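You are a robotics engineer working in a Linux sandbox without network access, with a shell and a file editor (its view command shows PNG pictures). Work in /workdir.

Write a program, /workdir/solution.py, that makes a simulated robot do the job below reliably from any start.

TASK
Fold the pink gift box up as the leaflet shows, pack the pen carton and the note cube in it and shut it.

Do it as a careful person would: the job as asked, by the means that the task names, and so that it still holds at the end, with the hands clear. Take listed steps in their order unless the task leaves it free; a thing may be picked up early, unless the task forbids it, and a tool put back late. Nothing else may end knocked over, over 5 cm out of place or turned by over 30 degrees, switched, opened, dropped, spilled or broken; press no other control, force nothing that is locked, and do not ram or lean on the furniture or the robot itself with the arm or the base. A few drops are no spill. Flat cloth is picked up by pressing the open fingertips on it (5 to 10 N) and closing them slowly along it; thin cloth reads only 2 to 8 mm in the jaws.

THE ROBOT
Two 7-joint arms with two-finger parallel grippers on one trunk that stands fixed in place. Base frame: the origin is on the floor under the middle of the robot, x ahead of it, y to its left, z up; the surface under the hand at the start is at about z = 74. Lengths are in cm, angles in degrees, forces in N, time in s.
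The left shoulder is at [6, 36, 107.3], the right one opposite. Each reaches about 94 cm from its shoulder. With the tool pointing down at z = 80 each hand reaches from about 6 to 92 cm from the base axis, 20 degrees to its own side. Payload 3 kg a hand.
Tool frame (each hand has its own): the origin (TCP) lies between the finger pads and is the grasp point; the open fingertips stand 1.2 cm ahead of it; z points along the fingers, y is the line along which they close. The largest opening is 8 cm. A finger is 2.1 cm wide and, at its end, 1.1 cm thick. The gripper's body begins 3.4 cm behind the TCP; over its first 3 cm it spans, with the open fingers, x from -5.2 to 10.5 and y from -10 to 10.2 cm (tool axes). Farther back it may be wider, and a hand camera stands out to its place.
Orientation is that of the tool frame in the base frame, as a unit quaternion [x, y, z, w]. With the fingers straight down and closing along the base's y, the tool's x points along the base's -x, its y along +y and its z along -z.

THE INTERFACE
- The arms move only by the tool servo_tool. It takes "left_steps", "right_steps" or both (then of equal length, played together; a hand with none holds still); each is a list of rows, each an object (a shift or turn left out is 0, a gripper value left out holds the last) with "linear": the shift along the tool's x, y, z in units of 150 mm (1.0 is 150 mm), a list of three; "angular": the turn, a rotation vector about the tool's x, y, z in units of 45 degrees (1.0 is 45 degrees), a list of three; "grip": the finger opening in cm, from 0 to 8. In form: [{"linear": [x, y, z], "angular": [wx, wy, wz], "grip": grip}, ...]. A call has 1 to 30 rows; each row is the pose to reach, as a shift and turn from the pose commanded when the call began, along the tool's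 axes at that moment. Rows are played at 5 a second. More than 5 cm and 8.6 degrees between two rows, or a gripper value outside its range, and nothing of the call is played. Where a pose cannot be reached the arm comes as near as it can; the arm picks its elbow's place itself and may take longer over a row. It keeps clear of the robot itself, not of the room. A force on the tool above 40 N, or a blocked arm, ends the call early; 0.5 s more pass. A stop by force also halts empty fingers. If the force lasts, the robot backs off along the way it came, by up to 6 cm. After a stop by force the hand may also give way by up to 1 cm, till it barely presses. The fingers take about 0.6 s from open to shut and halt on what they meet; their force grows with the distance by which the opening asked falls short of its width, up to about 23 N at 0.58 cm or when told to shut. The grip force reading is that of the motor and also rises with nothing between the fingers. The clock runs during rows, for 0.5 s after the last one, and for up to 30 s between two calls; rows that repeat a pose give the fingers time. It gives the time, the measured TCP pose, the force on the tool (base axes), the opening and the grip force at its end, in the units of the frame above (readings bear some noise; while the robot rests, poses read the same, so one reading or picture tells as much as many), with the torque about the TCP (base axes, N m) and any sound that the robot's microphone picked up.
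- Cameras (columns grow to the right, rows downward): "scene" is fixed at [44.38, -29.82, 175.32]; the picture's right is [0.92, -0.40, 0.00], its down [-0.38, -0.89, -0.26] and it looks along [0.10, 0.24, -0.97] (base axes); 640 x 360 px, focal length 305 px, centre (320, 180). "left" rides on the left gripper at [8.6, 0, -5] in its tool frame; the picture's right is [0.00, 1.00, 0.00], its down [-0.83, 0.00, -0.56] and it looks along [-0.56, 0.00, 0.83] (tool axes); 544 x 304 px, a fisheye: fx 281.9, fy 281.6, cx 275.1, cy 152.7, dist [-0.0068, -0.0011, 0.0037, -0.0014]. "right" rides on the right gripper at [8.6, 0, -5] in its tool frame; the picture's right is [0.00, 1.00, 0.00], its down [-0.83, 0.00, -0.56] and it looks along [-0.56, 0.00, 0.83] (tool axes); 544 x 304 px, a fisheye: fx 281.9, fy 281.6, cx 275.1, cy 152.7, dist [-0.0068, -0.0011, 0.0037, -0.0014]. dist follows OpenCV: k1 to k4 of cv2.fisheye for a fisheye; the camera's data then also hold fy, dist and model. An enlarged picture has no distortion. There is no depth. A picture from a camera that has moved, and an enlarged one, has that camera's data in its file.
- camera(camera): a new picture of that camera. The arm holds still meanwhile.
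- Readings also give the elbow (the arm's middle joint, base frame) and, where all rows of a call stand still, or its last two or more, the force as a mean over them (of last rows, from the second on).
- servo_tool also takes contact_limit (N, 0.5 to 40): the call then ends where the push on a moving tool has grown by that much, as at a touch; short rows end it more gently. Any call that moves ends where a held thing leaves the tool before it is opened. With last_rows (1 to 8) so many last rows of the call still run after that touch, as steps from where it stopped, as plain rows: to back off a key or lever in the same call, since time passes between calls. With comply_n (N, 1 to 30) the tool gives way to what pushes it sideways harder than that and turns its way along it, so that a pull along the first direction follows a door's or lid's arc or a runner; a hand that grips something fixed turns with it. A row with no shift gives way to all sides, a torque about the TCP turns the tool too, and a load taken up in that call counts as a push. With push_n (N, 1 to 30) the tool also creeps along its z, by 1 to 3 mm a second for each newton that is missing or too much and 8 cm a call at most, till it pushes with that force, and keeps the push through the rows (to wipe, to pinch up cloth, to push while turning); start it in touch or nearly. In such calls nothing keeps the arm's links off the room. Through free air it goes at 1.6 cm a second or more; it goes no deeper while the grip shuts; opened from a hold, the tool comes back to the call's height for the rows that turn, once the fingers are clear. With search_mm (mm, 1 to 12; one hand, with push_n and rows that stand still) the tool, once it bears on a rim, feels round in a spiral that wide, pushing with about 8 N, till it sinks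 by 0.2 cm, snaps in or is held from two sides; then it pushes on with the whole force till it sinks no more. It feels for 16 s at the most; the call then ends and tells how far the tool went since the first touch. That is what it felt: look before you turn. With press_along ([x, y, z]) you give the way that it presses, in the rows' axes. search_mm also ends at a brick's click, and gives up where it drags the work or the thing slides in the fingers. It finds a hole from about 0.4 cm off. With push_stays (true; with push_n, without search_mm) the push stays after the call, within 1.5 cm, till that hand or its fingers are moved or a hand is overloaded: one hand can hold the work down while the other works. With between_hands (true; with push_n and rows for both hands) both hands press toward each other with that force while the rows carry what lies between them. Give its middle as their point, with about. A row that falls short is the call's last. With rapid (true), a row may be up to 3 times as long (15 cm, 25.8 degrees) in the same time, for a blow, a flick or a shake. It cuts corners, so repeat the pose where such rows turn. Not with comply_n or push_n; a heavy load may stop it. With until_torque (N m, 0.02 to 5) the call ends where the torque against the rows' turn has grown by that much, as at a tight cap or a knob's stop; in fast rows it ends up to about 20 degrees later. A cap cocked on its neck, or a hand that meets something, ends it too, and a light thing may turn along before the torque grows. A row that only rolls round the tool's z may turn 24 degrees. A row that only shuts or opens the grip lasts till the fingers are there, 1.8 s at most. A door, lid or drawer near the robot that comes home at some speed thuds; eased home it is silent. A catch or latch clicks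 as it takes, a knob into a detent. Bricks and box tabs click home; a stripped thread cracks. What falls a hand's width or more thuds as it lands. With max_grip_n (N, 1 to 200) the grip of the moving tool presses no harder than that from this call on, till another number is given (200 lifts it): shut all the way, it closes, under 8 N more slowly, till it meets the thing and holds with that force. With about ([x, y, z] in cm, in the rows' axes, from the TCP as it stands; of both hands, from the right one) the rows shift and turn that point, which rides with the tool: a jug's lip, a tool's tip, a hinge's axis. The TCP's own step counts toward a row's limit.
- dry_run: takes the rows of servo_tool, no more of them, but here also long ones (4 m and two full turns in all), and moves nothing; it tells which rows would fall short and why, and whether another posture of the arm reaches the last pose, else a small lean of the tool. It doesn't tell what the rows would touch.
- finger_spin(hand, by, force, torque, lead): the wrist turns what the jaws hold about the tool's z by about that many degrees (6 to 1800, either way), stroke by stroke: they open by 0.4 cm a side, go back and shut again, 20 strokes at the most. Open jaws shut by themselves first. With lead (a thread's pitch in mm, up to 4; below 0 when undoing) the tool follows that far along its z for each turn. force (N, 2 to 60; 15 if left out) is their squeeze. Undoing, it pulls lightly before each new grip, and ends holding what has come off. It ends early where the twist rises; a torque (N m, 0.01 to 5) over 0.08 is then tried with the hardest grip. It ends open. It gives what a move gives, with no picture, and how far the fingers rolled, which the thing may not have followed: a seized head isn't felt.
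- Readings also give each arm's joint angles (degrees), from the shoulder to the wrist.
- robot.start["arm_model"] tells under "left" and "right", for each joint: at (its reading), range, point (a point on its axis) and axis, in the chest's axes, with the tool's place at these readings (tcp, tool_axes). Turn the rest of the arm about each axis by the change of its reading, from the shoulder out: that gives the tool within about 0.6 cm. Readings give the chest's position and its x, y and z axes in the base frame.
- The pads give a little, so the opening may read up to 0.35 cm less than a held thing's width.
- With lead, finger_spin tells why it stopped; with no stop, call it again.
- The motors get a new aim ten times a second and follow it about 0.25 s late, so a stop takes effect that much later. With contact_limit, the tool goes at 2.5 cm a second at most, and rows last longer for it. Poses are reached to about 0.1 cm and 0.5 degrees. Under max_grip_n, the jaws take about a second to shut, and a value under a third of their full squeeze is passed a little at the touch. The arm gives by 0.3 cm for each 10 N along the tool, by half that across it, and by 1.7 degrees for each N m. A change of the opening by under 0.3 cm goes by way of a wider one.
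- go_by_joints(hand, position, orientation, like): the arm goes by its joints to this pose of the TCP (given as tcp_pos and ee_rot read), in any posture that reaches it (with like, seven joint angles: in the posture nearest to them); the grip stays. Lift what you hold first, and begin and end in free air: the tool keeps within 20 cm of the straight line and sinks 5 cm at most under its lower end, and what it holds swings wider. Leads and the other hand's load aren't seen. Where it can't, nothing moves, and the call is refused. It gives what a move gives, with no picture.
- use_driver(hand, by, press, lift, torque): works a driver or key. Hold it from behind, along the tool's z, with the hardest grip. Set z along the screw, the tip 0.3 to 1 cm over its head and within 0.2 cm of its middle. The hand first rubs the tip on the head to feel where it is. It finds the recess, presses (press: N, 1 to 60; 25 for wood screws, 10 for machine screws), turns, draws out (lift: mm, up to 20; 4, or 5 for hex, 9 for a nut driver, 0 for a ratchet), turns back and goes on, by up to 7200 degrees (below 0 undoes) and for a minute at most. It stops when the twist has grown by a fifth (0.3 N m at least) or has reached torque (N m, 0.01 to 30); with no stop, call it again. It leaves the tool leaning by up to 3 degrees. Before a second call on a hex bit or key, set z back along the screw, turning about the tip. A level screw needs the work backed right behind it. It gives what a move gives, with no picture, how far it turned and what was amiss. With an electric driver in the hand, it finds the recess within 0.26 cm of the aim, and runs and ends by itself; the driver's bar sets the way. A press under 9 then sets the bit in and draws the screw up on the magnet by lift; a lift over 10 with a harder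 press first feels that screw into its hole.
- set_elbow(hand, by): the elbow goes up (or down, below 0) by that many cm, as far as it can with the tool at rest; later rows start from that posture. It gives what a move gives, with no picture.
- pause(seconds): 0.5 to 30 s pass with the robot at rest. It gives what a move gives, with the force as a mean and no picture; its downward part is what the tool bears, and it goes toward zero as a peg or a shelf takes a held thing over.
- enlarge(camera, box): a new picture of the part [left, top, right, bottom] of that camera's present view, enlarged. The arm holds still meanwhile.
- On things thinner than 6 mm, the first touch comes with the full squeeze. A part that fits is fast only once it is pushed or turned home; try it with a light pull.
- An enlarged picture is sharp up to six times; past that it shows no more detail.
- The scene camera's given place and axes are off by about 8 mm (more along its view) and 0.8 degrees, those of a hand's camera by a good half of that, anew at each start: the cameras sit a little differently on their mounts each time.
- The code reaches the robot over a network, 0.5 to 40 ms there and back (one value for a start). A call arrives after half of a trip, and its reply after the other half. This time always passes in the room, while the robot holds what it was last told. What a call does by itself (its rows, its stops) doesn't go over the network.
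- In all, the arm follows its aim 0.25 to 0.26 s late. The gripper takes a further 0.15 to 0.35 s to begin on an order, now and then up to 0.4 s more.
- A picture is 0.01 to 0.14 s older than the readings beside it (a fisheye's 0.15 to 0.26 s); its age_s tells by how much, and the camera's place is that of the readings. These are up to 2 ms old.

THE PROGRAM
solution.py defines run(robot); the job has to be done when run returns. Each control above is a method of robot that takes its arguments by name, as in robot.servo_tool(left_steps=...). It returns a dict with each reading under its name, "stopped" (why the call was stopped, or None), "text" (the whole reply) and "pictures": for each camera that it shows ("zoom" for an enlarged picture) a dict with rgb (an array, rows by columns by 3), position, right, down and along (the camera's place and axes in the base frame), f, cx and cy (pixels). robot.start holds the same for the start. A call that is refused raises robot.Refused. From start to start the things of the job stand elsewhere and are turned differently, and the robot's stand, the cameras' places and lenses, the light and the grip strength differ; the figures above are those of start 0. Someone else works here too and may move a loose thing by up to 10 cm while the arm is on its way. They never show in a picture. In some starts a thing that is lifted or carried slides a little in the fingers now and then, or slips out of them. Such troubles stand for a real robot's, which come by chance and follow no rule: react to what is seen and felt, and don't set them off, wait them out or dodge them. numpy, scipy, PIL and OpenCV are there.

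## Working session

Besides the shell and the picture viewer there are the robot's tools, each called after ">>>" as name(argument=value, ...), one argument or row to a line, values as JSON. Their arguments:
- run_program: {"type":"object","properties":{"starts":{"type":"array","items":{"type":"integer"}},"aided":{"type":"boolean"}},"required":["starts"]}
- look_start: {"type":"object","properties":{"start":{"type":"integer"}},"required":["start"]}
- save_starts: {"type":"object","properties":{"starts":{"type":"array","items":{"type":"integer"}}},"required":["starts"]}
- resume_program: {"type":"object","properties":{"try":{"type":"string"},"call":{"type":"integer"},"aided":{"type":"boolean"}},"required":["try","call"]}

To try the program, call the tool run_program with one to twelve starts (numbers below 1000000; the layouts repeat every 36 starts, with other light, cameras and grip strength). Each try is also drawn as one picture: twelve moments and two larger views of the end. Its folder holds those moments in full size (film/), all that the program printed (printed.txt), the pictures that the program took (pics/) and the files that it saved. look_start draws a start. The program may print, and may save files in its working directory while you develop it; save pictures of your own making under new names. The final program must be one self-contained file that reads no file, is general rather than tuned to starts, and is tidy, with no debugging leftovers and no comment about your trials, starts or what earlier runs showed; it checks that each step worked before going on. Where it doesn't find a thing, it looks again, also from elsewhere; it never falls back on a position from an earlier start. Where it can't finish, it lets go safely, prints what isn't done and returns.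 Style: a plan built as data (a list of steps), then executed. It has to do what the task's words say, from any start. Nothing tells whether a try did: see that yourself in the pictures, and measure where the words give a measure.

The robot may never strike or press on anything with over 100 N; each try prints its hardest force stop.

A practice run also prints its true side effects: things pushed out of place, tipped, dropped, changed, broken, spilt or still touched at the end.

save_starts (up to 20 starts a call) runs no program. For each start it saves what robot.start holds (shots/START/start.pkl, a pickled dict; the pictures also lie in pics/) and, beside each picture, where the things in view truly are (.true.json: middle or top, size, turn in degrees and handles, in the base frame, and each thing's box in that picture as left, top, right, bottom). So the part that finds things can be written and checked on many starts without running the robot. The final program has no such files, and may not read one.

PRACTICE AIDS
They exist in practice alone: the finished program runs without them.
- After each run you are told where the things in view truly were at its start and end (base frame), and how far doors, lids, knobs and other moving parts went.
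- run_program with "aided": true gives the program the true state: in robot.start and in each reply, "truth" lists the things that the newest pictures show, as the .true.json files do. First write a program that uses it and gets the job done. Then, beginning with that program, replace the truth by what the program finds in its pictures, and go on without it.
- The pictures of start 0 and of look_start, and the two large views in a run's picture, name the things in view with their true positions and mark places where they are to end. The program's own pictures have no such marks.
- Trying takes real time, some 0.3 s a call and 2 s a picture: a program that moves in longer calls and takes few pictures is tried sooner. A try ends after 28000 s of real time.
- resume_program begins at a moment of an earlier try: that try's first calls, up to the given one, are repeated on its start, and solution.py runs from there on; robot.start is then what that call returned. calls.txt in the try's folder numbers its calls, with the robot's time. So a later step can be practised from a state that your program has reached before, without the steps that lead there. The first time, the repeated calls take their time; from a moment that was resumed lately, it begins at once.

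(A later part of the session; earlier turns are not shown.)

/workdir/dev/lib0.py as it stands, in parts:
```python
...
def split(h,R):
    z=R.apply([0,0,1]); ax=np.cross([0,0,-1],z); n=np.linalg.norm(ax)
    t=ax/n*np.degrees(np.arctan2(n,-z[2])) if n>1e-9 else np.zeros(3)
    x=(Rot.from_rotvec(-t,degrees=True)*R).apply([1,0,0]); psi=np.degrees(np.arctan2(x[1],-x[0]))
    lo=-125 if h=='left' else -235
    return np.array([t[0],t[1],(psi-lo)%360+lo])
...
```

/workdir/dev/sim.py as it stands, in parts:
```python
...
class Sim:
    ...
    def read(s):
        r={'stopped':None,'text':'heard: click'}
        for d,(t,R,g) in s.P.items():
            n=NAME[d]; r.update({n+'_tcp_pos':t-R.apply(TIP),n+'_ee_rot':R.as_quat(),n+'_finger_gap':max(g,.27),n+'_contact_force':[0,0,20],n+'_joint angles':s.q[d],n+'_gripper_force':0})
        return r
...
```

```bash
cd /workdir; cat dev/exp1.py; for s in 76 77 79 81 82 83 84; do echo "--- $s"; grep "== 31" -A70 runs/099_start$s/log.txt | cut -c1-170 | grep -v fit_box | head -42; done | head -230
```

```text
_wrap('bend_flap_under',lambda a,r:r)
def _again(job):
    back_off_lid(job); job.arms.move(LEFT, job.at(-16, 4, 27, upright(-1, 1), 8)); stand_by(job, LEFT, RIGHT)
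    job.folds.update(back=90, lid=45, flap=58)
    measure(job, SIDES, {"lid": 8}, [{"lid": 30}])
def _tuck(job,near,lower,lo,hi):
    arms, stages = job.arms, (10, 17, 22.5, 28.5, 35); ajar=sweep(lo,hi,1.2)
    depths = np.interp(ajar, stages, (-6.3, -5.35, -5.02, -4.75, -4.42))
    heights = np.interp(ajar, stages, (6.85, 6.85, 7.3 - lower / 3, 8.05 - lower / 1.5, 8.95 - lower))
    arms.together({LEFT: [behind_lid(job, angle, near) for angle in ajar], RIGHT: [at_front(job, *spot) for spot in zip(depths, heights)]}, contact_limit=11 if lo>hi else 20)
    log('    STATE',lo,hi,SPY.angles(True))
def exp(job):
    k=int(abs(job.robot.start['left_tcp_pos'][0])*100+abs(job.robot.start['right_tcp_pos'][1])*100+job.robot.start['pictures']['scene']['position'][0]*100)
    V=[5,4.2,3.5]; V=V[k%3:]+V[:k%3]; lower=0.3*(k//3%2)
    for near,lw in [(6,0),(V[0],lower),(V[1],lower)]:
        log('  TRY',near,lw)
        bring_lid_down(job,near); log('    STATE down',SPY.angles(True)); bend_flap_under(job,lw); log('    STATE bent',SPY.angles(True))
        _tuck(job,near,lw,35,19); _tuck(job,near,lw,19,10); _tuck(job,near,lw,10,33)
        job.arms.move(RIGHT,at_front(job,-11,8),speed=1)
        _again(job)
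    log('  TRY outside')
    bring_lid_down(job,6); job.arms.move(RIGHT,at_front(job,-14,4)); job.arms.move(LEFT,*(behind_lid(job,a,6) for a in sweep(35,10,3)))
    job.arms.move(LEFT, job.at(0, -0.3, 5.5), speed=0.25, contact_limit=16); log('    STATE',SPY.angles(True))
    job.arms.move(LEFT, job.at(0, 3, 12)); _again(job)
    near=V[2]; log('  TRY',near,lower,'last')
    bring_lid_down(job,near); log('    STATE down',SPY.angles(True)); bend_flap_under(job,lower); log('    STATE bent',SPY.angles(True))
    tuck_flap_in(job,near,lower); press_lid_home(job); back_off_lid(job); lid_stands_open(job)
def run(robot): dev(robot,peek=False,plan=PLAN[:-1]+[('shut the lid',exp)])
--- 76
== 31 shut the lid after call 343 t=693.3 box(55.1, 4.3, -90.0, 0) lbe=90 lfe=90 liw=99 llw=95 low=90 lwt=80 rbe=90 rfe=90 riw=98 rlw=95 row=90 rwt=82
  TRY 6 0
  #344 l(0.1,16.2,24.5) g0.0 r(-0.1,-13.9,6.9) g4.01 
  #345 l(-0.1,16.2,11.9) g0.0 r(0.1,-7.8,6.1) g4.01 l=-36 tf=61
  #346 r(0.0,-6.4,5.8) g4.01 
  #347 l(0.2,2.1,9.0) F[0 0 4] g0.0 bw=90 l=54 tf=48
  #348 r(0.0,-12.2,13.1) g4.01 
    STATE down box(54.9, 4.3, -90.0, 0) bw=90 fw=88 lbe=90 liw=99 llw=95 lwt=80 l=53 rbe=90 riw=98 rlw=95 rwt=82 tf=48
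  #351 [lF[0 5 5]] r(-0.1,-4.8,9.0) F[0 -5 -1] g4.04 l=50 tf=111
    bend_flap_under True
    STATE bent box(54.9, 4.3, -90.0, 0) bw=90 fw=88 lfe=90 llw=95 lwt=80 l=50 rbe=90 rfe=90 riw=98 rlw=95 rwt=82 tf=111
  #353 l(0.2,1.5,7.8) F[-1 3 10] g0.0 r(-0.0,-5.6,7.0) F[2 -4 -3] g3.98 l=66
    STATE 35 19 box(54.9, 4.3, -90.0, 0) bw=91 fw=88 lfe=90 liw=99 llw=95 lwt=80 l=66 rfe=90 riw=98 rlw=95 rwt=82 tf=111
  #354 l(0.1,1.4,7.4) g0.0 r(-0.1,-6.1,6.9) g4.01 TOUCH l=71 tf=100
    STATE 19 10 box(54.9, 4.4, -90.0, 0) bw=91 fw=88 lfe=90 liw=99 llw=95 lwt=80 l=71 rbe=90 riw=98 rlw=95 rwt=82 tf=100
  #355 l(0.1,1.9,8.7) g0.0 r(0.0,-4.5,8.7) g4.01 box(56.2, 4.3, -91.0, 0) 
    STATE 10 33 box(56.2, 4.3, -91.0, 0) bw=91 fw=88 lfe=90 liw=99 llw=95 lwt=80 l=70 rfe=90 riw=98 rlw=95 rwt=82 tf=100
  #356 r(0.2,-11.0,7.9) g4.01 
  #357 l(0.0,6.9,22.0) g0.0 r(0.0,-14.9,11.1) g4.01 
  #358 r(24.0,-12.0,20.0) g4.01 
  #359 l(-16.0,4.1,27.0) g7.97 
  #360 l(-27.0,-5.0,24.0) g7.97 r(26.9,-5.0,24.1) g8.0 
  TRY 4.2 0.0
  #363 l(0.0,4.2,25.0) g0.0 r(0.1,-14.0,7.1) g3.99 
  #364 l(-0.0,4.2,12.1) g0.0 r(0.1,-7.9,6.1) g3.99 
  #365 r(0.0,-6.2,5.7) g3.99 
  #366 l(-0.0,3.5,7.9) g0.0 
  #367 r(-0.1,-12.0,13.2) g3.99 
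    STATE down box(56.3, 4.3, -91.0, 0) bw=91 fw=88 lbe=90 liw=99 llw=95 lwt=80 l=70 rbe=90 riw=98 rlw=95 rwt=82 tf=100
  #370 r(0.0,-4.5,9.1) g3.99 box(57.2, 4.4, -91.0, 0) 
    bend_flap_under False
    STATE bent box(57.2, 4.4, -91.0, 0) bw=91 fw=88 lbe=90 liw=99 llw=95 lwt=80 l=70 rbe=90 riw=98 rlw=95 rwt=82 tf=100
  #372 l(0.0,2.9,6.9) g0.0 r(0.0,-5.3,7.1) g3.99 box(58.3, 4.4, -91.0, 0) l=74
    STATE 35 19 box(58.3, 4.4, -91.0, 0) bw=91 fw=88 lbe=90 liw=99 llw=95 lwt=80 l=74 rbe=90 riw=98 rlw=95 rwt=82 tf=99
  #373 l(0.0,2.9,6.5) F[-2 -1 7] g0.0 r(-0.0,-6.2,6.9) g3.99 l=80 tf=97
    STATE 19 10 box(58.3, 4.4, -91.0, 0) bw=91 fw=88 lbe=90 liw=99 llw=95 lwt=80 l=80 rbe=90 riw=98 rlw=95 rwt=82 tf=97
  #374 l(0.0,3.3,7.7) g0.0 r(0.1,-4.6,8.8) g3.99 
    STATE 10 33 box(58.3, 4.3, -91.0, 0) bw=91 fw=88 lbe=90 liw=99 llw=95 lwt=80 l=80 rbe=90 riw=98 rlw=95 rwt=82 tf=96
  #375 r(-0.0,-11.0,8.1) g3.99 
  #376 l(0.1,7.0,22.0) g0.0 r(-0.1,-14.9,11.1) g3.99 
  #377 r(23.7,-12.1,20.3) g3.99 
  #378 l(-15.9,4.2,27.0) g8.0 
--- 77
== 31 shut the lid after call 324 t=667.1 box(55.1, 4.3, -90.0, 0) lbe=90 lfe=90 liw=98 llw=95 low=90 lwt=81 rbe=90 rfe=90 riw=98 rlw=95 row=90 rwt=81
  TRY 6 0
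  #325 l(0.1,16.0,25.1) g0.01 r(0.2,-14.1,7.1) g3.95 
  #326 l(0.2,16.0,12.1) g0.01 r(0.0,-8.2,6.2) g3.95 l=-35 tf=58
  #327 r(0.0,-6.2,5.7) g3.94 tf=60
  #328 l(-0.1,2.2,8.9) F[-1 2 2] g0.01 bw=90 l=55 tf=48
  #329 r(0.0,-12.0,13.1) g3.95 
    STATE down box(55.1, 4.4, -90.0, 0) bw=90 fw=89 lbe=90 liw=98 llw=95 lwt=81 l=55 rbe=90 riw=98 rlw=95 rwt=81 tf=48
  #332 [lF[0 6 6]] r(-0.0,-4.6,8.9) F[0 -6 -1] g3.95 box(55.3, 4.3, -89.0, 0) l=52 tf=111
    bend_flap_under True
    STATE bent box(55.3, 4.3, -89.0, 0) bw=90 fw=89 lfe=90 liw=98 llw=95 lwt=81 l=52 rfe=90 riw=98 rlw=95 rwt=81 tf=111
  #334 l(-0.1,1.6,7.8) F[-1 1 9] g0.01 r(-0.1,-5.4,6.9) F[1 -5 -3] g3.95 l=67
    STATE 35 19 box(55.4, 4.3, -89.0, 0) bw=90 fw=89 lfe=90 liw=98 llw=95 lwt=81 l=67 rfe=90 riw=98 rlw=95 rwt=81 tf=112
  #335 l(-0.1,1.5,7.7) F[0 1 4] g0.01 r(-0.0,-5.7,6.8) g3.94 TOUCH l=69 tf=100
    STATE 19 10 box(55.6, 4.3, -89.0, 0) bw=90 fw=89 lfe=90 liw=98 llw=95 lwt=81 l=69 rfe=90 riw=98 rlw=95 rwt=81 tf=100
  #336 l(-0.1,1.9,8.7) g0.01 r(-0.1,-4.4,8.7) g3.95 box(55.9, 4.2, -89.0, 0) l=82 tf=96
    STATE 10 33 box(55.9, 4.2, -89.0, 0) bw=90 fw=88 lbe=90 lfe=90 liw=98 llw=95 lwt=81 l=82 riw=98 rlw=95 rwt=81 tf=96
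  #337 r(-0.1,-10.8,8.2) g3.95 
  #338 l(0.0,6.9,21.8) g0.01 r(-0.1,-14.9,11.2) g3.95 
  #339 r(24.1,-11.8,20.0) g3.95 
  #340 l(-16.1,3.7,26.9) g8.01 
  #341 l(-27.1,-5.1,23.9) g8.01 r(27.0,-4.8,24.1) g7.96 
  TRY 4.2 0.3
  #344 l(0.1,4.5,25.4) g0.0 r(-0.1,-14.0,7.0) g3.95 
  #345 l(0.1,4.4,11.9) g0.0 r(-0.1,-8.0,6.2) g3.95 
  #346 r(-0.0,-6.3,5.7) g3.95 box(56.2, 4.2, -89.0, 0) 
  #347 l(0.1,3.5,8.0) g0.0 
  #348 r(0.2,-12.0,13.0) g3.95 
    STATE down box(56.2, 4.2, -89.0, 0) bw=90 fw=88 lbe=90 liw=98 llw=95 lwt=81 l=82 rbe=90 riw=98 rlw=95 rwt=81 tf=95
  #351 r(0.0,-4.5,8.5) g3.95 
    bend_flap_under True
    STATE bent box(56.2, 4.2, -89.0, 0) bw=90 fw=88 lbe=90 llw=95 lwt=81 l=82 rbe=90 rfe=90 riw=98 rlw=95 rwt=81 tf=95
  #353 l(-0.0,2.9,7.0) g0.0 r(0.0,-5.3,6.9) g3.95 l=86 tf=92
    STATE 35 19 box(56.2, 4.2, -89.0, 0) bw=90 fw=88 lbe=90 llw=95 lwt=81 l=86 rbe=90 rfe=90 riw=98 rlw=95 rwt=81 tf=92
  #354 l(0.1,2.7,6.3) g0.0 r(0.0,-6.3,6.8) g3.95 
    STATE 19 10 box(56.2, 4.2, -89.0, 0) bw=90 fw=88 lbe=90 liw=98 llw=95 lwt=81 l=86 rbe=90 riw=98 rlw=95 rwt=81 tf=92
  #355 l(0.1,3.3,7.9) g0.0 r(0.0,-4.6,8.3) g3.95 
    STATE 10 33 box(56.2, 4.2, -89.0, 0) bw=90 fw=88 lbe=90 llw=95 lwt=81 l=86 rbe=90 rfe=90 riw=98 rlw=95 rwt=81 tf=92
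  #356 r(0.1,-11.1,8.0) g3.95 
  #357 l(0.0,6.9,22.1) g0.0 r(-0.0,-15.2,11.0) g3.95 
  #358 r(24.0,-12.2,20.1) g3.95 
  #359 l(-15.9,4.0,27.2) g8.01 
--- 79
== 31 shut the lid after call 324 t=674.9 box(55.1, 9.0, -90.0, 0) lbe=90 lfe=90 liw=98 llw=94 low=90 lwt=81 rbe=90 rfe=90 riw=98 rlw=95 row=90 rwt=81
  TRY 6 0
  #325 l(-0.0,16.2,24.9) g0.02 r(-0.1,-14.2,7.1) g4.0 
  #326 l(-0.0,16.1,11.9) g0.02 r(-0.0,-8.0,6.3) g4.0 l=-38 tf=61
  #327 r(-0.0,-6.3,5.8) g4.0 
  #328 l(0.2,2.3,8.9) F[1 1 2] g0.02 bw=88 l=56 tf=48
  #329 r(0.0,-12.1,13.0) g4.0 box(54.8, 9.1, -90.0, 0) 
    STATE down box(54.8, 9.1, -90.0, 0) bw=89 fw=88 lbe=90 liw=98 llw=94 lwt=81 l=55 rbe=90 riw=98 rlw=95 rwt=81 tf=48
  #332 [lF[0 5 6]] r(-0.1,-4.8,8.8) F[0 -5 -1] g4.0 l=52 tf=108
    bend_flap_under True
    STATE bent box(54.8, 9.1, -90.0, 0) bw=89 fw=88 lfe=90 llw=94 lwt=81 l=52 rbe=90 rfe=90 riw=98 rlw=95 rwt=81 tf=108
  #334 l(0.1,1.7,7.8) F[0 4 9] g0.02 r(-0.0,-5.6,6.8) F[0 -4 -2] g4.0 l=67
    STATE 35 19 box(54.8, 9.1, -90.0, 0) bw=90 fw=88 lfe=90 liw=98 llw=94 lwt=81 l=67 rfe=90 riw=98 rlw=95 rwt=81 tf=108
  #335 l(0.1,1.4,7.3) g0.02 r(0.1,-6.0,6.8) g4.0 TOUCH l=73 tf=99
    STATE 19 10 box(54.8, 9.1, -90.0, 0) bw=90 fw=88 liw=98 llw=94 lwt=81 l=73 rbe=90 rfe=90 riw=98 rlw=95 rwt=81 tf=99
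  #336 l(0.0,1.9,8.8) g0.02 r(-0.1,-4.5,8.7) g4.0 box(55.8, 9.2, -90.0, 0) 
    STATE 10 33 box(55.8, 9.2, -90.0, 0) bw=90 fw=88 liw=98 llw=94 lwt=81 l=74 rbe=90 rfe=90 riw=98 rlw=95 rwt=81 tf=98
  #337 r(-0.1,-11.0,7.9) g4.0 
  #338 l(0.1,7.1,22.1) g0.02 r(-0.0,-14.9,11.0) g4.0 
  #339 r(23.9,-12.1,20.1) g4.0 
  #340 l(-15.8,3.9,26.8) g8.01 
  #341 l(-26.9,-5.0,24.0) g8.01 r(26.9,-4.9,24.0) g8.01 
  TRY 4.2 0.3
  #344 l(-0.0,4.4,25.1) g0.01 r(0.1,-14.0,7.1) g3.98 
  #345 l(0.1,4.3,12.0) g0.01 r(0.1,-8.1,6.2) g3.98 
  #346 r(-0.1,-6.0,5.8) g3.99 box(56.1, 9.2, -90.0, 0) 
  #347 l(-0.2,3.5,7.9) g0.01 
  #348 r(0.0,-12.0,12.9) g4.04 
    STATE down box(56.1, 9.2, -90.0, 0) bw=90 fw=88 lbe=90 liw=98 llw=94 lwt=81 l=74 rbe=90 riw=98 rlw=95 rwt=81 tf=99
  #351 r(-0.1,-4.3,8.6) g4.04 box(57.0, 9.3, -90.0, 0) 
    bend_flap_under False
    STATE bent box(57.0, 9.3, -90.0, 0) bw=90 fw=88 lbe=90 liw=98 llw=94 lwt=81 l=74 rbe=90 riw=98 rlw=95 rwt=81 tf=99
  #353 l(-0.2,3.0,6.9) g0.01 r(-0.1,-5.2,6.9) g4.04 box(58.1, 9.3, -90.0, 0) l=76
    STATE 35 19 box(58.1, 9.3, -90.0, 0) bw=90 fw=88 lbe=90 liw=98 llw=94 lwt=81 l=76 rbe=90 riw=98 rlw=95 rwt=81 tf=98
  #354 l(-0.2,2.9,6.5) F[-2 -2 6] g0.01 r(-0.0,-6.2,6.9) g4.04 l=81 tf=96
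    STATE 19 10 box(58.1, 9.3, -90.0, 0) bw=90 fw=88 lbe=90 liw=98 llw=94 lwt=81 l=81 rbe=90 riw=98 rlw=95 rwt=81 tf=96
  #355 l(-0.2,3.5,7.9) g0.01 r(-0.1,-4.4,8.4) g4.04 
    STATE 10 33 box(58.1, 9.3, -90.0, 0) bw=90 fw=88 lbe=90 liw=98 llw=94 lwt=81 l=81 rbe=90 riw=98 rlw=95 rwt=81 tf=96
  #356 r(-0.1,-11.0,7.9) g4.04 
  #357 l(-0.1,6.9,22.1) g0.01 r(0.0,-14.9,11.0) g4.04 
  #358 r(23.9,-12.1,19.9) g4.04 
  #359 l(-16.2,3.9,27.0) g7.95 
--- 81
== 31 shut the lid after call 317 t=667.3 box(52.8, 0.3, -90.0, 0) lbe=90 lfe=90 liw=99 llw=95 low=90 lwt=80 rbe=90 rfe=90 riw=98 rlw=95 row=90 rwt=81
  TRY 6 0
  #318 l(-0.1,16.1,24.7) g0.02 r(-0.1,-13.9,7.0) g4.0 
  #319 l(0.1,16.2,11.8) g0.02 r(-0.1,-7.7,6.1) g4.0 l=-38 tf=61
  #320 r(-0.1,-6.3,5.8) g4.0 box(52.8, 0.3, -89.0, 0) 
  #321 l(0.2,2.1,9.0) F[1 1 2] g0.02 box(52.8, 0.3, -90.0, 0) bw=89 l=55 tf=47
  #322 r(0.1,-12.2,13.2) g4.0 
    STATE down box(52.8, 0.3, -90.0, 0) bw=89 fw=88 lbe=90 liw=99 llw=95 lwt=80 l=55 rbe=90 riw=98 rlw=95 rwt=81 tf=47
  #325 [lF[0 5 6]] r(0.0,-4.8,9.1) F[-1 -5 -1] g3.99 l=52 tf=106
    bend_flap_under True
    STATE bent box(52.8, 0.3, -90.0, 0) bw=89 fw=88 lfe=90 llw=95 lwt=80 l=52 rbe=90 rfe=90 riw=98 rlw=95 rwt=81 tf=106
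  #327 l(0.0,1.5,7.9) F[-1 4 8] g0.02 r(0.0,-5.7,7.2) F[0 -5 -1] g4.01 l=67 tf=103
    STATE 35 19 box(52.8, 0.2, -90.0, 0) bw=89 fw=88 lfe=90 liw=99 llw=95 lwt=80 l=67 rfe=90 riw=98 rlw=95 rwt=81 tf=103
  #328 l(0.1,1.1,7.0) F[-2 -2 8] g0.02 r(-0.0,-6.5,7.0) g4.01 l=77 tf=97
    STATE 19 10 box(52.7, 0.2, -90.0, 0) bw=90 fw=87 liw=99 llw=95 lwt=80 l=77 rbe=90 riw=98 rlw=95 row=90 rwt=81 tf=97
  #329 l(0.1,1.9,8.7) g0.02 r(-0.0,-4.8,8.8) g4.01 box(53.4, 0.2, -90.0, 0) 
    STATE 10 33 box(53.4, 0.2, -90.0, 0) bw=90 fw=87 liw=99 llw=95 lwt=80 l=77 rbe=90 rfe=90 riw=98 rlw=95 rwt=81 tf=97
  #330 r(-0.1,-11.3,8.1) g4.01 
  #331 l(-0.0,7.0,22.0) g0.02 r(-0.1,-15.2,11.2) g4.01 
  #332 r(24.1,-12.4,20.0) g4.01 
  #333 l(-16.1,3.8,26.9) g7.99 
  #334 l(-27.1,-5.0,24.0) g7.99 r(27.1,-5.3,24.1) g7.99 
  TRY 4.2 0.3
  #337 l(0.6,4.2,25.2) g0.03 r(-0.2,-13.8,7.0) g4.0 
  #338 l(0.1,4.3,12.1) g0.03 r(-0.1,-7.8,6.3) g4.0 
  #339 r(-0.1,-6.2,5.6) F[1 -5 7] g4.0 box(53.7, 0.2, -90.0, 0) 
  #340 l(0.0,3.5,7.9) g0.03 
  #341 r(0.0,-12.1,12.9) g4.0 
    STATE down box(53.7, 0.2, -90.0, 0) bw=90 fw=88 lbe=90 liw=99 llw=95 lwt=80 l=77 rbe=90 riw=98 rlw=95 rwt=81 tf=97
  #344 r(-0.1,-4.6,8.6) g4.0 box(54.2, 0.3, -89.0, 0) 
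    bend_flap_under False
    STATE bent box(54.2, 0.3, -89.0, 0) bw=90 fw=88 lbe=90 liw=99 llw=95 lwt=80 l=77 rbe=90 riw=98 rlw=95 rwt=81 tf=97
  #346 l(0.0,2.9,6.8) g0.03 r(-0.0,-5.3,6.9) g4.0 box(54.8, 0.3, -89.0, 0) l=80
    STATE 35 19 box(54.8, 0.3, -89.0, 0) bw=90 fw=88 liw=99 llw=95 lwt=80 l=80 rbe=90 rfe=90 riw=98 rlw=95 rwt=81 tf=96
  #347 l(0.0,2.8,6.6) F[-1 0 8] g0.03 r(-0.0,-6.5,6.8) g4.0 
    STATE 19 10 box(54.8, 0.3, -89.0, 0) bw=90 fw=88 liw=99 llw=95 lwt=80 l=80 rbe=90 riw=98 rlw=95 row=90 rwt=81 tf=96
  #348 l(0.1,3.4,7.7) g0.03 r(-0.0,-4.6,8.4) g4.0 
    STATE 10 33 box(54.9, 0.3, -89.0, 0) bw=90 fw=88 liw=99 llw=95 lwt=80 l=81 rbe=90 rfe=90 riw=98 rlw=95 rwt=81 tf=96
  #349 r(0.1,-11.2,8.0) g4.0 
  #350 l(0.0,6.9,22.0) g0.03 r(-0.2,-15.3,10.9) g4.0 
  #351 r(24.0,-12.1,19.8) g4.0 
  #352 l(-16.0,4.0,26.9) g8.0 
--- 82
== 31 shut the lid after call 326 t=684.1 box(53.6, -0.1, -90.0, 0) lbe=90 lfe=90 liw=98 llw=101 low=90 lwt=81 rbe=90 rfe=90 riw=98 rlw=95 row=90 rwt=81
  TRY 6 0
  #327 l(-0.0,15.5,24.9) g0.0 r(0.1,-14.0,7.0) g4.0 
  #328 l(-0.0,16.0,12.2) g0.0 r(0.1,-7.8,6.1) g4.0 l=-34 tf=58
  #329 r(0.0,-6.2,5.7) g4.0 
  #330 l(0.1,2.1,9.0) F[0 1 3] g0.0 bw=89 l=56 tf=46
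  #331 r(0.1,-12.1,12.9) g4.0 
    STATE down box(53.6, -0.2, -90.0, 0) bw=89 fw=87 lbe=90 liw=98 llw=101 lwt=81 l=57 rbe=90 riw=98 rlw=95 rwt=81 tf=46
  #334 [lF[0 5 5]] r(0.0,-4.7,9.0) F[-2 -5 0] g4.0 l=54 tf=108
    bend_flap_under True
    STATE bent box(53.7, -0.2, -90.0, 0) bw=89 fw=87 lfe=90 liw=98 llw=101 lwt=81 l=54 rfe=90 riw=98 rlw=95 rwt=81 tf=108
  #336 l(-0.0,1.5,7.7) F[-3 5 8] g0.0 r(0.1,-5.6,6.9) F[-1 -5 -2] g3.99 l=70 tf=102
    STATE 35 19 box(53.8, -0.3, -90.0, 0) bw=89 fw=87 lfe=90 liw=98 llw=101 lwt=81 l=70 rfe=90 riw=98 rlw=95 rwt=81 tf=102
  #337 l(0.0,1.0,6.8) F[0 2 4] g0.0 r(-0.1,-6.3,6.9) g3.99 l=80 tf=96
    STATE 19 10 box(53.7, -0.3, -90.0, 0) bw=90 fw=87 lbe=90 liw=98 llw=101 low=90 lwt=81 l=80 riw=98 rlw=95 rwt=81 tf=96
  #338 l(0.0,1.9,8.8) g0.0 r(0.1,-4.6,8.7) g3.99 box(54.3, -0.4, -90.0, 0) 
    STATE 10 33 box(54.3, -0.4, -90.0, 0) bw=90 fw=87 lfe=90 liw=98 llw=101 lwt=81 l=80 rfe=90 riw=98 rlw=95 rwt=81 tf=96
  #339 r(0.0,-11.0,8.0) g3.99 
  #340 l(0.1,6.9,22.0) g0.0 r(0.1,-15.0,10.9) g3.99 
  #341 r(23.9,-12.2,20.2) g3.99 
  #342 l(-15.7,3.9,26.9) g7.98 
  #343 l(-27.0,-5.1,24.0) g7.98 r(27.1,-5.3,24.1) g8.0 
  TRY 5 0.3
  #346 l(-0.2,3.9,25.0) g0.02 r(-0.0,-13.7,6.8) g3.98 
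  #347 l(-0.1,4.2,12.0) g0.02 r(-0.2,-7.8,6.0) g3.98 
  #348 r(0.0,-6.1,5.9) g3.98 
  #349 l(0.1,2.9,8.3) g0.02 
  #350 r(0.2,-12.0,13.0) g3.98 
    STATE down box(54.5, -0.3, -90.0, 0) bw=90 fw=87 lbe=90 liw=98 llw=101 lwt=81 l=80 rbe=90 riw=98 rlw=95 rwt=81 tf=96
  #353 r(0.3,-4.4,8.6) g3.98 box(54.8, -0.3, -91.0, 0) 
    bend_flap_under True
    STATE bent box(54.8, -0.3, -91.0, 0) bw=90 fw=87 lbe=90 liw=98 llw=101 lwt=81 l=80 rfe=90 riw=98 rlw=95 rwt=81 tf=96
  #355 l(0.2,2.3,7.1) g0.02 r(0.2,-5.1,7.1) g3.98 l=84 tf=93
    STATE 35 19 box(55.0, -0.3, -91.0, 0) bw=90 fw=87 liw=98 llw=101 lwt=81 l=84 rbe=90 rfe=90 riw=98 rlw=95 rwt=81 tf=93
  #356 l(0.1,2.2,6.4) g0.02 r(0.2,-6.3,7.0) g3.98 
    STATE 19 10 box(55.0, -0.3, -91.0, 0) bw=90 fw=87 lbe=90 liw=98 llw=101 lwt=81 l=84 rbe=90 riw=98 rlw=95 rwt=81 tf=93
  #357 l(0.1,2.9,8.2) g0.02 r(0.3,-4.4,8.4) g3.98 
    STATE 10 33 box(55.1, -0.3, -91.0, 0) bw=90 fw=87 liw=98 llw=101 lwt=81 l=84 rbe=90 rfe=90 riw=98 rlw=95 rwt=81 tf=93
  #358 r(0.3,-10.8,8.0) g3.98 
  #359 l(0.1,6.9,21.9) g0.02 r(0.3,-15.0,11.1) g3.98 
  #360 r(24.0,-12.2,20.4) g3.98 
  #361 l(-15.9,4.1,27.1) g8.0 
--- 83
== 31 shut the lid after call 314 t=644.0 box(55.1, 0.0, -90.0, 0) lbe=90 lfe=90 liw=98 llw=94 low=90 lwt=81 rbe=90 rfe=90 riw=98 rlw=96 row=90 rwt=81
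  TRY 6 0
  #315 l(0.1,15.8,24.9) g0.0 r(-0.2,-14.1,7.2) g4.0 
  #316 l(0.1,15.8,12.1) g0.0 r(-0.1,-8.0,6.4) g4.0 l=-36 tf=64
  #317 r(-0.0,-6.3,5.8) g4.0 
  #318 l(0.1,2.1,9.0) F[2 0 2] g0.0 bw=87 l=58 tf=48
  #319 r(0.1,-12.1,12.9) g4.0 
    STATE down box(55.0, 0.0, -90.0, 0) bw=87 fw=88 lbe=90 liw=98 llw=94 lwt=81 l=58 rbe=90 riw=98 rlw=96 rwt=81 tf=48
  #322 [lF[0 5 6]] r(-0.0,-4.8,8.8) F[1 -6 -1] g4.01 box(55.1, 0.0, -89.0, 0) l=56 tf=104
    bend_flap_under True
    STATE bent box(55.1, 0.0, -89.0, 0) bw=87 fw=88 lfe=90 llw=94 lwt=81 l=56 rbe=90 rfe=90 riw=98 rlw=96 rwt=81 tf=104
  #324 l(-0.0,1.5,7.9) F[-1 5 9] g0.0 r(-0.0,-5.5,6.8) F[0 -6 -3] g3.99 box(55.1, 0.0, -90.0, 0) l=69 tf=106
    STATE 35 19 box(55.1, 0.0, -90.0, 0) bw=88 fw=88 lfe=90 liw=98 llw=94 lwt=81 l=69 rfe=90 riw=98 rlw=96 rwt=81 tf=106
  #325 l(-0.0,1.3,7.5) g0.0 r(0.1,-5.9,6.7) g3.99 TOUCH box(55.1, -0.1, -89.0, 0) l=72 tf=97
```

```bash
cd /workdir; for s in 76 77 79 81 82 83 84; do echo "--- $s"; tail -13 runs/099_start$s/log.txt | cut -c1-140 | grep -v fit_box| grep -B4 -A0 -E "press_lid|stands" | grep -v -- "^--$" | grep -v -E "r\(2[34]|l\(-1[56]"; done; grep -h -B2 "press_lid_home" runs/09[3468]_*/log.txt | grep " l(" | cut -c1-110 | head -30
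```

```text
--- 76
  #428 l(0.0,2.2,6.4) g0.01 r(-0.1,-6.3,6.9) g4.01 
  #429 r(-0.1,-9.1,4.0) g4.01 
  #430 l(0.1,0.0,5.9) F[1 3 9] g0.01 box(57.8, 4.3, -92.0, 0) 
  #431 r(-0.1,-7.3,4.1) g4.01 TOUCH 
    press_lid_home True
  #432 l(0.1,7.4,22.4) g0.01 r(0.1,-15.0,10.9) g4.01 
  #434 l(0.0,7.2,22.4) g7.95 
    lid_stands_open False
--- 77
  #408 l(-0.1,2.1,6.3) g0.01 r(-0.1,-6.4,6.9) g3.96 
  #409 r(-0.1,-9.1,3.9) g3.96 
  #410 l(-0.1,0.1,5.9) g0.01 TOUCH box(55.6, 4.2, -88.0, 0) tf=89
  #411 r(-0.0,-7.3,3.9) g3.96 TOUCH box(56.0, 4.2, -88.0, 0) 
    press_lid_home False
  #412 l(-0.0,6.8,22.1) g0.01 r(-0.1,-14.9,11.1) g3.96 
  #414 l(0.0,6.9,22.1) g7.98 
    lid_stands_open False
--- 79
  #408 l(-0.0,2.0,6.3) g0.01 r(-0.1,-6.2,6.7) g3.99 
  #409 r(-0.1,-9.0,3.9) g3.99 
  #410 l(0.0,0.2,5.9) g0.01 TOUCH box(57.1, 9.3, -91.0, 0) 
  #411 r(-0.1,-6.7,3.9) g3.99 box(57.8, 9.2, -92.0, 0) 
    press_lid_home False
  #412 l(0.0,7.2,21.9) g0.01 r(-0.1,-15.0,11.0) g3.99 
  #414 l(-0.0,7.0,21.9) g7.98 
    lid_stands_open False
--- 81
  #401 l(0.1,1.9,6.5) g0.0 r(-0.2,-6.4,6.9) g4.01 
  #402 r(-0.1,-9.2,4.0) g4.01 
  #403 l(0.1,-0.3,5.9) F[0 2 5] g0.0 box(54.7, 0.4, -89.0, 0) 
  #404 r(-0.1,-7.0,4.1) g4.01 TOUCH fw=90
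    press_lid_home True
  #405 l(0.0,7.0,22.5) g0.0 r(0.1,-14.6,11.0) g4.01 
  #407 l(0.0,6.9,22.4) g8.0 
    lid_stands_open False
--- 82
  #410 l(0.1,3.7,6.1) g0.02 r(-0.0,-6.4,6.9) g4.01 
  #411 r(-0.1,-8.9,4.1) g4.01 
  #412 l(0.0,0.4,5.9) g0.02 TOUCH box(54.0, -0.2, -90.0, 0) l=91 tf=89
  #413 r(-0.1,-6.5,4.2) g4.01 box(55.5, -0.2, -90.0, 0) 
    press_lid_home False
  #414 l(-0.0,7.1,22.1) g0.02 r(-0.2,-14.9,11.0) g4.01 
  #416 l(0.1,7.1,22.1) g7.99 
    lid_stands_open False
--- 83
  #402 l(0.1,2.8,6.3) g0.0 r(-0.1,-6.3,6.8) g3.97 
  #403 r(-0.2,-9.3,4.9) F[2 -8 26] g3.97 fw=91
  #404 l(0.1,0.2,6.0) F[-1 6 9] g0.0 [rF[1 -8 24]] 
  #405 r(-0.2,-9.3,4.8) g3.97 TOUCH 
    press_lid_home True
  #406 l(0.1,7.3,22.5) g0.0 r(0.1,-14.8,11.0) g3.97 
  #408 l(0.0,7.4,22.6) g7.99 
    lid_stands_open True
--- 84
  #389 l(0.1,2.8,6.3) F[0 1 6] g0.0 r(0.0,-6.4,6.9) g3.98 box(62.7, 8.9, -91.0, 0) l=84 tf=63
  #390 [lF[0 0 6]] r(-0.0,-9.1,4.0) g3.98 
  #391 l(0.3,0.5,6.3) F[-1 0 6] g0.0 TOUCH box(60.5, 8.9, -92.0, 0) fw=91 tf=55
  #392 r(-0.1,-8.0,4.1) g3.98 TOUCH box(61.2, 8.9, -91.0, 0) tf=66
    press_lid_home False
  #393 l(-0.1,7.2,22.1) g0.0 r(0.1,-15.1,10.8) g3.98 l=52
  #395 l(-0.1,7.2,22.1) g7.98 
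    lid_stands_open True
  #313 l(-0.2,-0.3,5.8) F[0 4 11] g0.0 box(54.8, 8.7, -90.0, 0) l=91 tf=89
  #330 l(-0.1,-0.1,5.9) F[-1 3 8] g0.0 box(54.6, -0.5, -90.0, 0) l=91 tf=89
  #324 l(0.2,-0.2,5.9) F[0 3 7] g0.02 box(55.1, 0.1, -90.0, 0) l=91 tf=89
  #335 l(-0.0,0.0,5.8) F[-2 2 13] g0.01 box(54.7, 0.1, -89.0, 0) l=92 tf=88
  #316 l(-0.1,-0.1,5.8) F[-2 1 9] g0.0 box(54.7, -0.2, -90.0, 0) l=93 tf=86
  #315 l(-0.1,0.0,5.9) F[0 3 9] g0.01 box(54.0, 8.8, -90.0, 0) l=91 tf=89
  #380 l(0.1,-0.1,5.9) F[-2 1 11] g0.0 box(50.2, 4.4, -91.0, 0) l=91 tf=89
  #318 l(0.0,-0.2,5.8) F[-1 4 11] g0.0 box(54.7, -0.5, -90.0, 0) l=91 tf=89
  #323 l(0.1,-0.2,5.8) F[-1 1 11] g0.0 box(56.1, 0.0, -90.0, 0) l=91 tf=89
  #312 l(0.0,0.1,5.9) F[-2 1 11] g0.0 box(49.4, 0.2, -90.0, 0) l=91 tf=89
  #327 l(-0.3,-0.0,5.9) F[0 4 13] g0.0 box(54.8, -0.3, -91.0, 0) l=91 tf=89
  #331 l(0.1,-0.2,5.9) F[-2 1 7] g0.02 box(54.2, -0.1, -91.0, 0) l=91 tf=88
  #315 l(0.0,-0.2,5.8) F[-3 0 10] g0.0 box(52.8, -0.5, -90.0, 0) l=92 tf=88
  #348 l(0.1,0.0,5.9) F[-2 4 8] g0.01 box(54.2, 4.5, -89.0, 0) l=91 tf=89
  #340 l(0.1,-0.1,5.9) F[-1 3 10] g0.02 box(54.8, 4.3, -89.0, 0) l=91 tf=89
  #332 l(0.1,-0.0,5.9) F[-1 3 8] g0.02 box(53.7, -0.4, -89.0, 0) l=91 tf=89
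  #318 l(0.1,0.0,5.9) F[-2 5 10] g0.02 box(54.4, -0.1, -90.0, 0) l=91 tf=89
```

```bash
cd /workdir; sed -n 1,216p src/b_vision.py; cat dev/off.py
```

```text
# ---------------------------------------------------------------- seeing

CONTRAST = {"pink": 0.18, "blue": 0.06, "yellow": 0.5}


class View:
    """A picture with its camera. mount corrects the camera's given place and axes."""

    def __init__(self, picture, mount):
        self.picture, self.mount = picture, mount
        self.eye = np.array(picture["position"], float)
        self.axes = np.array([picture["right"], picture["down"], picture["along"]], float)
        level = np.log(cv2.GaussianBlur(picture["rgb"].astype(np.float32), (0, 0), 0.8) + 4)
        red, blue = level[..., 0] - level[..., 1], level[..., 2] - level[..., 1]
        lit = level[..., 1] > 3.0
        woody = lit & (red > 0.09) & (red < 0.35) & (blue < -0.17) & (blue > -0.5)
        wood_red, wood_blue = (np.median(red[woody]), np.median(blue[woody])) if woody.mean() > 0.03 else (0.2, -0.31)
        red, blue = red - wood_red, blue - wood_blue
        self.colours = {
            "wood": lit & (abs(red) < 0.075) & (abs(blue) < 0.14),
            "pink": lit & (red + blue > 0.3) & (red > -0.02),
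            "blue": lit & (red < -0.35) & (blue > 0.4),
            "yellow": lit & (red < -0.08) & (red > -0.28) & (blue < -0.04),
        }
        self.colours["open"] = ndimage.binary_erosion(self.colours["wood"] | self.colours["pink"], iterations=3)
        yellow = cv2.morphologyEx(self.colours["yellow"].astype(np.float32), cv2.MORPH_OPEN, np.ones((3, 3)))
        yellow = cv2.morphologyEx(yellow, cv2.MORPH_CLOSE, np.ones((29, 29)))
        self.tints = {"pink": red + blue, "blue": -red, "yellow": yellow}

    def pixels(self, points, mount=None):
        mount = self.mount if mount is None else mount
        seen = ((points - self.eye) @ self.axes.T - mount[:3]) @ cv2.Rodrigues(np.radians(mount[3:]))[0]
        x, y, z = np.moveaxis(seen, -1, 0)
        lens, radius = self.picture, np.hypot(x, y) + 1e-9
        angle = np.minimum(np.arctan2(radius, z), 1.45)
        if lens.get("model") == "fisheye":
            spread = angle * (1 + sum(k * angle ** (2 * n + 2) for n, k in enumerate(lens["dist"])))
        else:
            spread = np.tan(angle)
        return np.stack([lens["cx"] + lens["f"] * spread * x / radius,
                         lens["cy"] + lens.get("fy", lens["f"]) * spread * y / radius], -1) - 0.5

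    def cover(self, faces):
        """The pixels that these faces would cover."""
        mask = np.zeros(self.picture["rgb"].shape[:2], np.uint8)
        for face in faces:
            cv2.fillPoly(mask, [np.round(self.pixels(face) * 16).astype(np.int32)], 1, shift=4)
        return mask


def sample(image, pixels, outside=0.0):
    """The image's values at these fractional pixels."""
    pixels = pixels.astype(np.float32)
    return cv2.remap(image.astype(np.float32), pixels[..., 0], pixels[..., 1], cv2.INTER_LINEAR, borderValue=outside)


CELL = 0.5
MAP_X, MAP_Y = np.arange(15, 110, CELL), np.arange(-80, 80, CELL)
MAP = np.stack(np.meshgrid(MAP_X, MAP_Y, indexing="ij"), -1)


def from_above(view, colour, height):
    """How much of each map cell shows this colour, were it all at that height over the table."""
    points = np.concatenate([MAP, np.full((*MAP.shape[:2], 1), TABLE + height)], -1)
    return sample(view.colours[colour], view.pixels(points))


def footprint(faces, corner=(MAP_X[0], MAP_Y[0]), shape=MAP.shape[:2]):
    """The map cells under these faces."""
    mask = np.zeros(shape, np.uint8)
    for face in faces:
        cv2.fillPoly(mask, [np.round((face[:, 1::-1] - corner[::-1]) / CELL * 16).astype(np.int32)], 1, shift=4)
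    return mask


def search(evidence, faces_at, yaws, radius):
    """The place where a shape best fits a map of +1 (its colour) and -1 (bare table), and a score up to 1."""
    cells = 2 * int(radius / CELL) + 1
    best = (-np.inf, None)
    for yaw in yaws:
        inside = footprint(faces_at(Place(0, 0, yaw)), (-radius, -radius), (cells, cells)).astype(np.float32)
        around = cv2.dilate(inside, np.ones((7, 7))) - inside
        score = cv2.filter2D(evidence, -1, 0.65 * inside / inside.sum() - 0.35 * around / around.sum(),
                             borderType=cv2.BORDER_CONSTANT)
        cell = np.unravel_index(score.argmax(), score.shape)
        if score[cell] > best[0]:
            best = (score[cell], Place(*MAP[cell], wrapped(yaw)))
    return best


def search_blank(views):
    """The score and rough place of the flat box, anywhere on the map."""
    votes = sum(from_above(view, "pink", CARD) - from_above(view, "wood", CARD) for view in views)
    return search(np.clip(votes, -1, 1), lambda place: box_faces(place, {}, OVERHEAD), range(0, 360, 4), 32)


def search_item(item, views, table):
    """The score and rough place of the item, from the picture that shows it best."""
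    top = block_faces(item.size)[1]
    near = ndimage.binary_dilation(table, iterations=12)
    found = []
    for view in views:
        evidence = from_above(view, item.colour, item.size[2])
        evidence = cv2.morphologyEx(evidence, cv2.MORPH_CLOSE, np.ones((6, 6))) - from_above(view, "wood", item.size[2])
        found.append(search(evidence * near, lambda place: [place.point(top)], range(0, item.period, 6), 10))
    return max(found, key=lambda hit: hit[0])


def match_outline(view, faces, colour, reach):
    """For the points on the faces' joint outline: their numbers, normals, and the colour's nearby edges."""
    mask = view.cover(faces)
    outlines = [view.pixels(face) for face in faces]
    points = np.vstack(outlines)
    along = np.vstack([np.roll(line, -1, 0) - np.roll(line, 1, 0) for line in outlines])
    normals = along[:, ::-1] * (1, -1) / (np.linalg.norm(along, axis=1, keepdims=True) + 1e-9)
    probes = sample(mask, points[:, None] + normals[:, None] * np.array([-5, -2.5, 2.5, 5])[:, None], np.nan)
    behind, ahead = probes[:, :2].mean(1), probes[:, 2:].mean(1)
    numbers = np.flatnonzero(abs(behind - ahead) > 0.9)
    if not len(numbers):
        return numbers, np.zeros((0, 2)), np.zeros((0, 2)), 0
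    points, normals = points[numbers], normals[numbers] * np.sign(behind - ahead)[numbers, None]
    offsets = np.arange(-reach - 2, reach + 2.1, 0.5)
    profile = sample(view.tints[colour], points[:, None] + normals[:, None] * offsets[:, None], np.nan)
    drop, offsets = np.nan_to_num(profile[:, :-8] - profile[:, 8:]), offsets[4:-4]
    peak = (drop * (1 - 0.25 * abs(offsets) / reach)).argmax(1)
    height = drop[np.arange(len(peak)), peak]
    weight = np.clip(drop - height[:, None] / 2, 0, None) * (abs(offsets - offsets[peak, None]) <= 3)
    shift = (weight * offsets).sum(1) / (weight.sum(1) + 1e-9)
    good = (height > CONTRAST[colour]) & (peak > 0) & (peak < len(offsets) - 1)
    return numbers[good], normals[good], (points + normals * shift[:, None])[good], len(numbers)


def fit_outline(views, faces_of, guess, doubt, colour, mount_of=None):
    """Shift the numbers in guess, each by about its doubt at most, till the modelled outline lies on the seen one.

    Gives the numbers and the share of the outline that then lies on an edge.
    """
    guess, doubt = np.array(guess, float), np.array(doubt, float)
    values, share = guess, 0.0

    def misses(trial):
        rows = [(trial - guess) / doubt]
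        for view, (numbers, normals, edges, _) in zip(views, matches):
            pixels = view.pixels(np.vstack(faces_of(trial, view.eye))[numbers], mount_of and mount_of(trial, view))
            rows.append(((pixels - edges) * normals).sum(1))
        return np.concatenate(rows)

    for reach in (16, 10, 6, 4, 3):
        for view in views if mount_of else ():
            view.mount[:] = mount_of(values, view)
        matches = [match_outline(view, faces_of(values, view.eye), colour, reach) for view in views]
        result = least_squares(lambda step: misses(values + step * doubt), np.zeros(len(guess)),
                               loss="cauchy", f_scale=reach / 4, max_nfev=8)
        values = values + result.x * doubt
        share = (abs(result.fun[len(guess):]) < 1.5).sum() / max(20, sum(match[3] for match in matches))
    return values, share


def fit_item(item, place, views, lift=0.0):
    """The item's exact place, and the share of its outline that was seen there."""
    faces = [face + (0, 0, lift) for face in block_faces(item.size, item.colour_from)]
    values, share = fit_outline(views, lambda v, eye: [Place(*v).point(face) for face in faces],
                                place, (2, 2, 10), item.colour)
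    return Place(*values), share


def fit_box(place, folds, loose, views):
    """The box's place and crease angles; loose gives the creases to measure, with their doubts."""
    def folds_of(values):
        return {**folds, **dict(zip(loose, values[3:]))}

    values, share = fit_outline(views, lambda v, eye: box_faces(Place(*v[:3]), folds_of(v), eye),
                                [*place, *(folds.get(name, 0) for name in loose)], [1, 1, 3, *loose.values()],
                                "pink")
    return Place(*values[:3]), folds_of(values), share


def search_box(place, folds, views):
    """The place, up to 12 cm and 40 degrees from the given one, where the part-folded box best lies on pink."""
    outline = np.vstack(box_faces(Place(0, 0, 0), folds, OVERHEAD))[::3] - (0, 0, TABLE)
    shifts = np.array([(*shift, 0) for shift in product(sweep(-12, 12, 0.75), repeat=2)])
    evidence = [cv2.GaussianBlur(view.colours["pink"] - view.colours["wood"].astype(np.float32), (0, 0), 3)
                for view in views]
    found = []
    for yaw in place.yaw + sweep(-40, 40, 4):
        points = place._replace(yaw=yaw).point(outline) + shifts[:, None]
        scores = sum(sample(image, view.pixels(points)).mean(1) for image, view in zip(evidence, views))
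        found.append((scores.max(), Place(*(shifts[scores.argmax(), :2] + place[:2]), yaw)))
    return max(found)[1]


def calibrate(place, views, mounts):
    """Find the flat blank's place together with the two hand cameras' mounts."""
    def mount_of(values, view):
        return values[3:9] if view.mount is mounts[LEFT] else values[9:]

    doubts = [2, 2, 5] + [0.5, 0.5, 0.9, 0.5, 0.5, 0.5] * 2
    values, share = fit_outline(views, lambda v, eye: box_faces(Place(*v[:3]), {}, eye),
                                [*place, *np.zeros(12)], doubts, "pink", mount_of)
    mounts[LEFT][:], mounts[RIGHT][:] = values[3:9], values[9:]
    return Place(*values[:3]), share


def open_air(views, height):
    """The map cells that some camera sees through at this height, which rules out thin upright things."""
    return np.max([from_above(view, "open", height) for view in views], 0) > 0.5


def table_top(views, things):
    """The map cells of bare table, counting those under the given footprints, in one piece."""
    wood = np.max([from_above(view, "wood", 0) for view in views], 0) > 0.5
    wood = ndimage.binary_opening(wood, np.ones((3, 3)))
    pieces, _ = ndimage.label(wood | ndimage.binary_dilation(things, iterations=4))
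    return ndimage.binary_fill_holes(pieces == np.bincount(pieces[things]).argmax())
import sys,json,glob,os
sys.path.insert(0,'/workdir')
import numpy as np
from PIL import Image
exec(''.join(open(f).read() for f in sorted(glob.glob('/workdir/src/*.py'))))
np.set_printoptions(precision=2,suppress=True,linewidth=200)
def pic(f):
    p=json.load(open(f[:-4]+'.json')); p['rgb']=np.array(Image.open(f).convert('RGB')); return p
class Run:
    def __init__(s,d):
        s.d=d; s.mounts={LEFT:np.zeros(6),RIGHT:np.zeros(6),'scene':np.zeros(6)}
        s.files=sorted(glob.glob(d+'/pics/*.png'))
        hs=[f for f in s.files if 'scene' not in f and '/000_' not in f][:6]
        v=[s.view(f) for f in hs]
        box=search_blank(v[2:4])[1]; s.box,s.share=calibrate(box,v,s.mounts)
    def view(s,f):
        if isinstance(f,int): f=[x for x in s.files if os.path.basename(x).startswith('%03d_'%f)][0]
        return View(pic(f),s.mounts[LEFT if 'left' in f else RIGHT if 'right' in f else 'scene'])
FOLDED={(n,s):a for s in SIDES for n,a in (("front ear",89),("back ear",89),("outer",90),("rim",80),("inner",100),("wing",95))}
def draw(view,place,folds,out,scale=2):
    im=cv2.resize(view.picture['rgb'],None,fx=scale,fy=scale,interpolation=cv2.INTER_CUBIC).copy()
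    for f in box_faces(place,folds,view.eye):
        cv2.polylines(im,[np.round((view.pixels(f)+.5)*scale).astype(np.int32)],True,(0,255,0),1)
    Image.fromarray(im).save(out)
```

```bash
cd /workdir; python3 - <<'P'
import glob,re
n=0;ev=[]
for d in sorted(glob.glob('runs/0[5-9]*')):
    try: L=open(d+'/log.txt').read().split('\n')
    except: continue
    step='';reached=False
    for l in L:
        if l.startswith('== '): step=l.split()[1]; reached|= step=='31'
        if 'left the tool' in l or 'has left' in l or 'slipped' in l: ev.append((d,step,l[:110]))
    n+=reached
print(n)
for e in ev: print(*e)
P
grep -l -E "left the tool" runs/09[57]*/calls.txt 2>/dev/null | head; head -c 600 runs/097_start113/calls.txt; ls runs/099_start78/pics | tail -32 | tr '\n' ' '
```

```text
54
runs/053_start0 1 ! #14 l[-35.7   1.    4.2] g0.01 J[ 18  56 -16  75  17  51  -2] stopped in row 6 (left hand): the held thing l
runs/071_start17 1 ! #17 l(16.8,-28.8,4.4) g0.01 J[ 18  22  -9 138  10  20  18] stopped in row 4 (left hand): the held thing left
runs/088_start49 2 ! #17 r(43.6,-9.1,4.0) g0.0 J[  2  23  -3 137   4  20 -95] stopped in row 5 (right hand): the held thing left 
runs/088_start71 29 ! #271 l(-26.4,-7.5,4.5) g0.01 J[  49   13  -27  158   30   12 -106] stopped in row 12 (left hand): the held t
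runs/088_start71 29 ! #290 l(-20.6,-8.0,8.3) g0.02 J[ 94  12 -64 157  32  21 -90] stopped in row 8 (left hand): the held thing lef
runs/092_start70 2 ! #26 r(24.1,13.2,4.4) g0.0 J[  8  45  13  96 -15  40   2] stopped in row 4 (right hand): the held thing left 
runs/092_start70 2 ! #35 r(35.8,10.4,3.9) g0.0 J[  0  38  10 109 -10  34   5] stopped in row 8 (right hand): the held thing left 
runs/098_start119 29 ! #266 l(-36.0,-1.7,4.5) g0.03 J[  0  20   0 141   1  19 -17] stopped in row 4 (left hand): the held thing lef
1 2.4 s servo_tool
2 2.5 s camera
3 2.5 s camera
4 2.5 s camera
5 7.4 s servo_tool
6 7.4 s camera
7 7.4 s camera
8 10.6 s servo_tool
9 10.6 s camera
10 10.8 s camera
11 24.7 s servo_tool
12 24.8 s camera
13 30.7 s servo_tool
14 32.4 s servo_tool
15 33.3 s servo_tool
16 36.9 s servo_tool
17 38.7 s servo_tool
18 40.2 s servo_tool
19 42.0 s servo_tool
20 42.0 s camera
21 44.8 s servo_tool
22 44.8 s camera
23 50.2 s servo_tool
24 51.9 s servo_tool
25 52.9 s servo_tool
26 54.6 s servo_tool
27 56.2 s servo_tool
28 57.7 s servo_tool
29 59.4 s servo_tool
30 59.5 s camera
31 62.9 s servo_tool
32 63.0 s400_left.json 400_left.png 409_left.json 409_left.png 410_right.json 410_right.png 416_right.json 416_right.png 417_scene.json 417_scene.png 418_left.json 418_left.png 420_left.json 420_left.png 430_left.json 430_left.png 431_right.json 431_right.png 438_right.json 438_right.png 447_left.json 447_left.png 448_right.json 448_right.png 454_right.json 454_right.png 455_left.json 455_left.png 458_left.json 458_left.png 467_left.json 467_left.png 
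```

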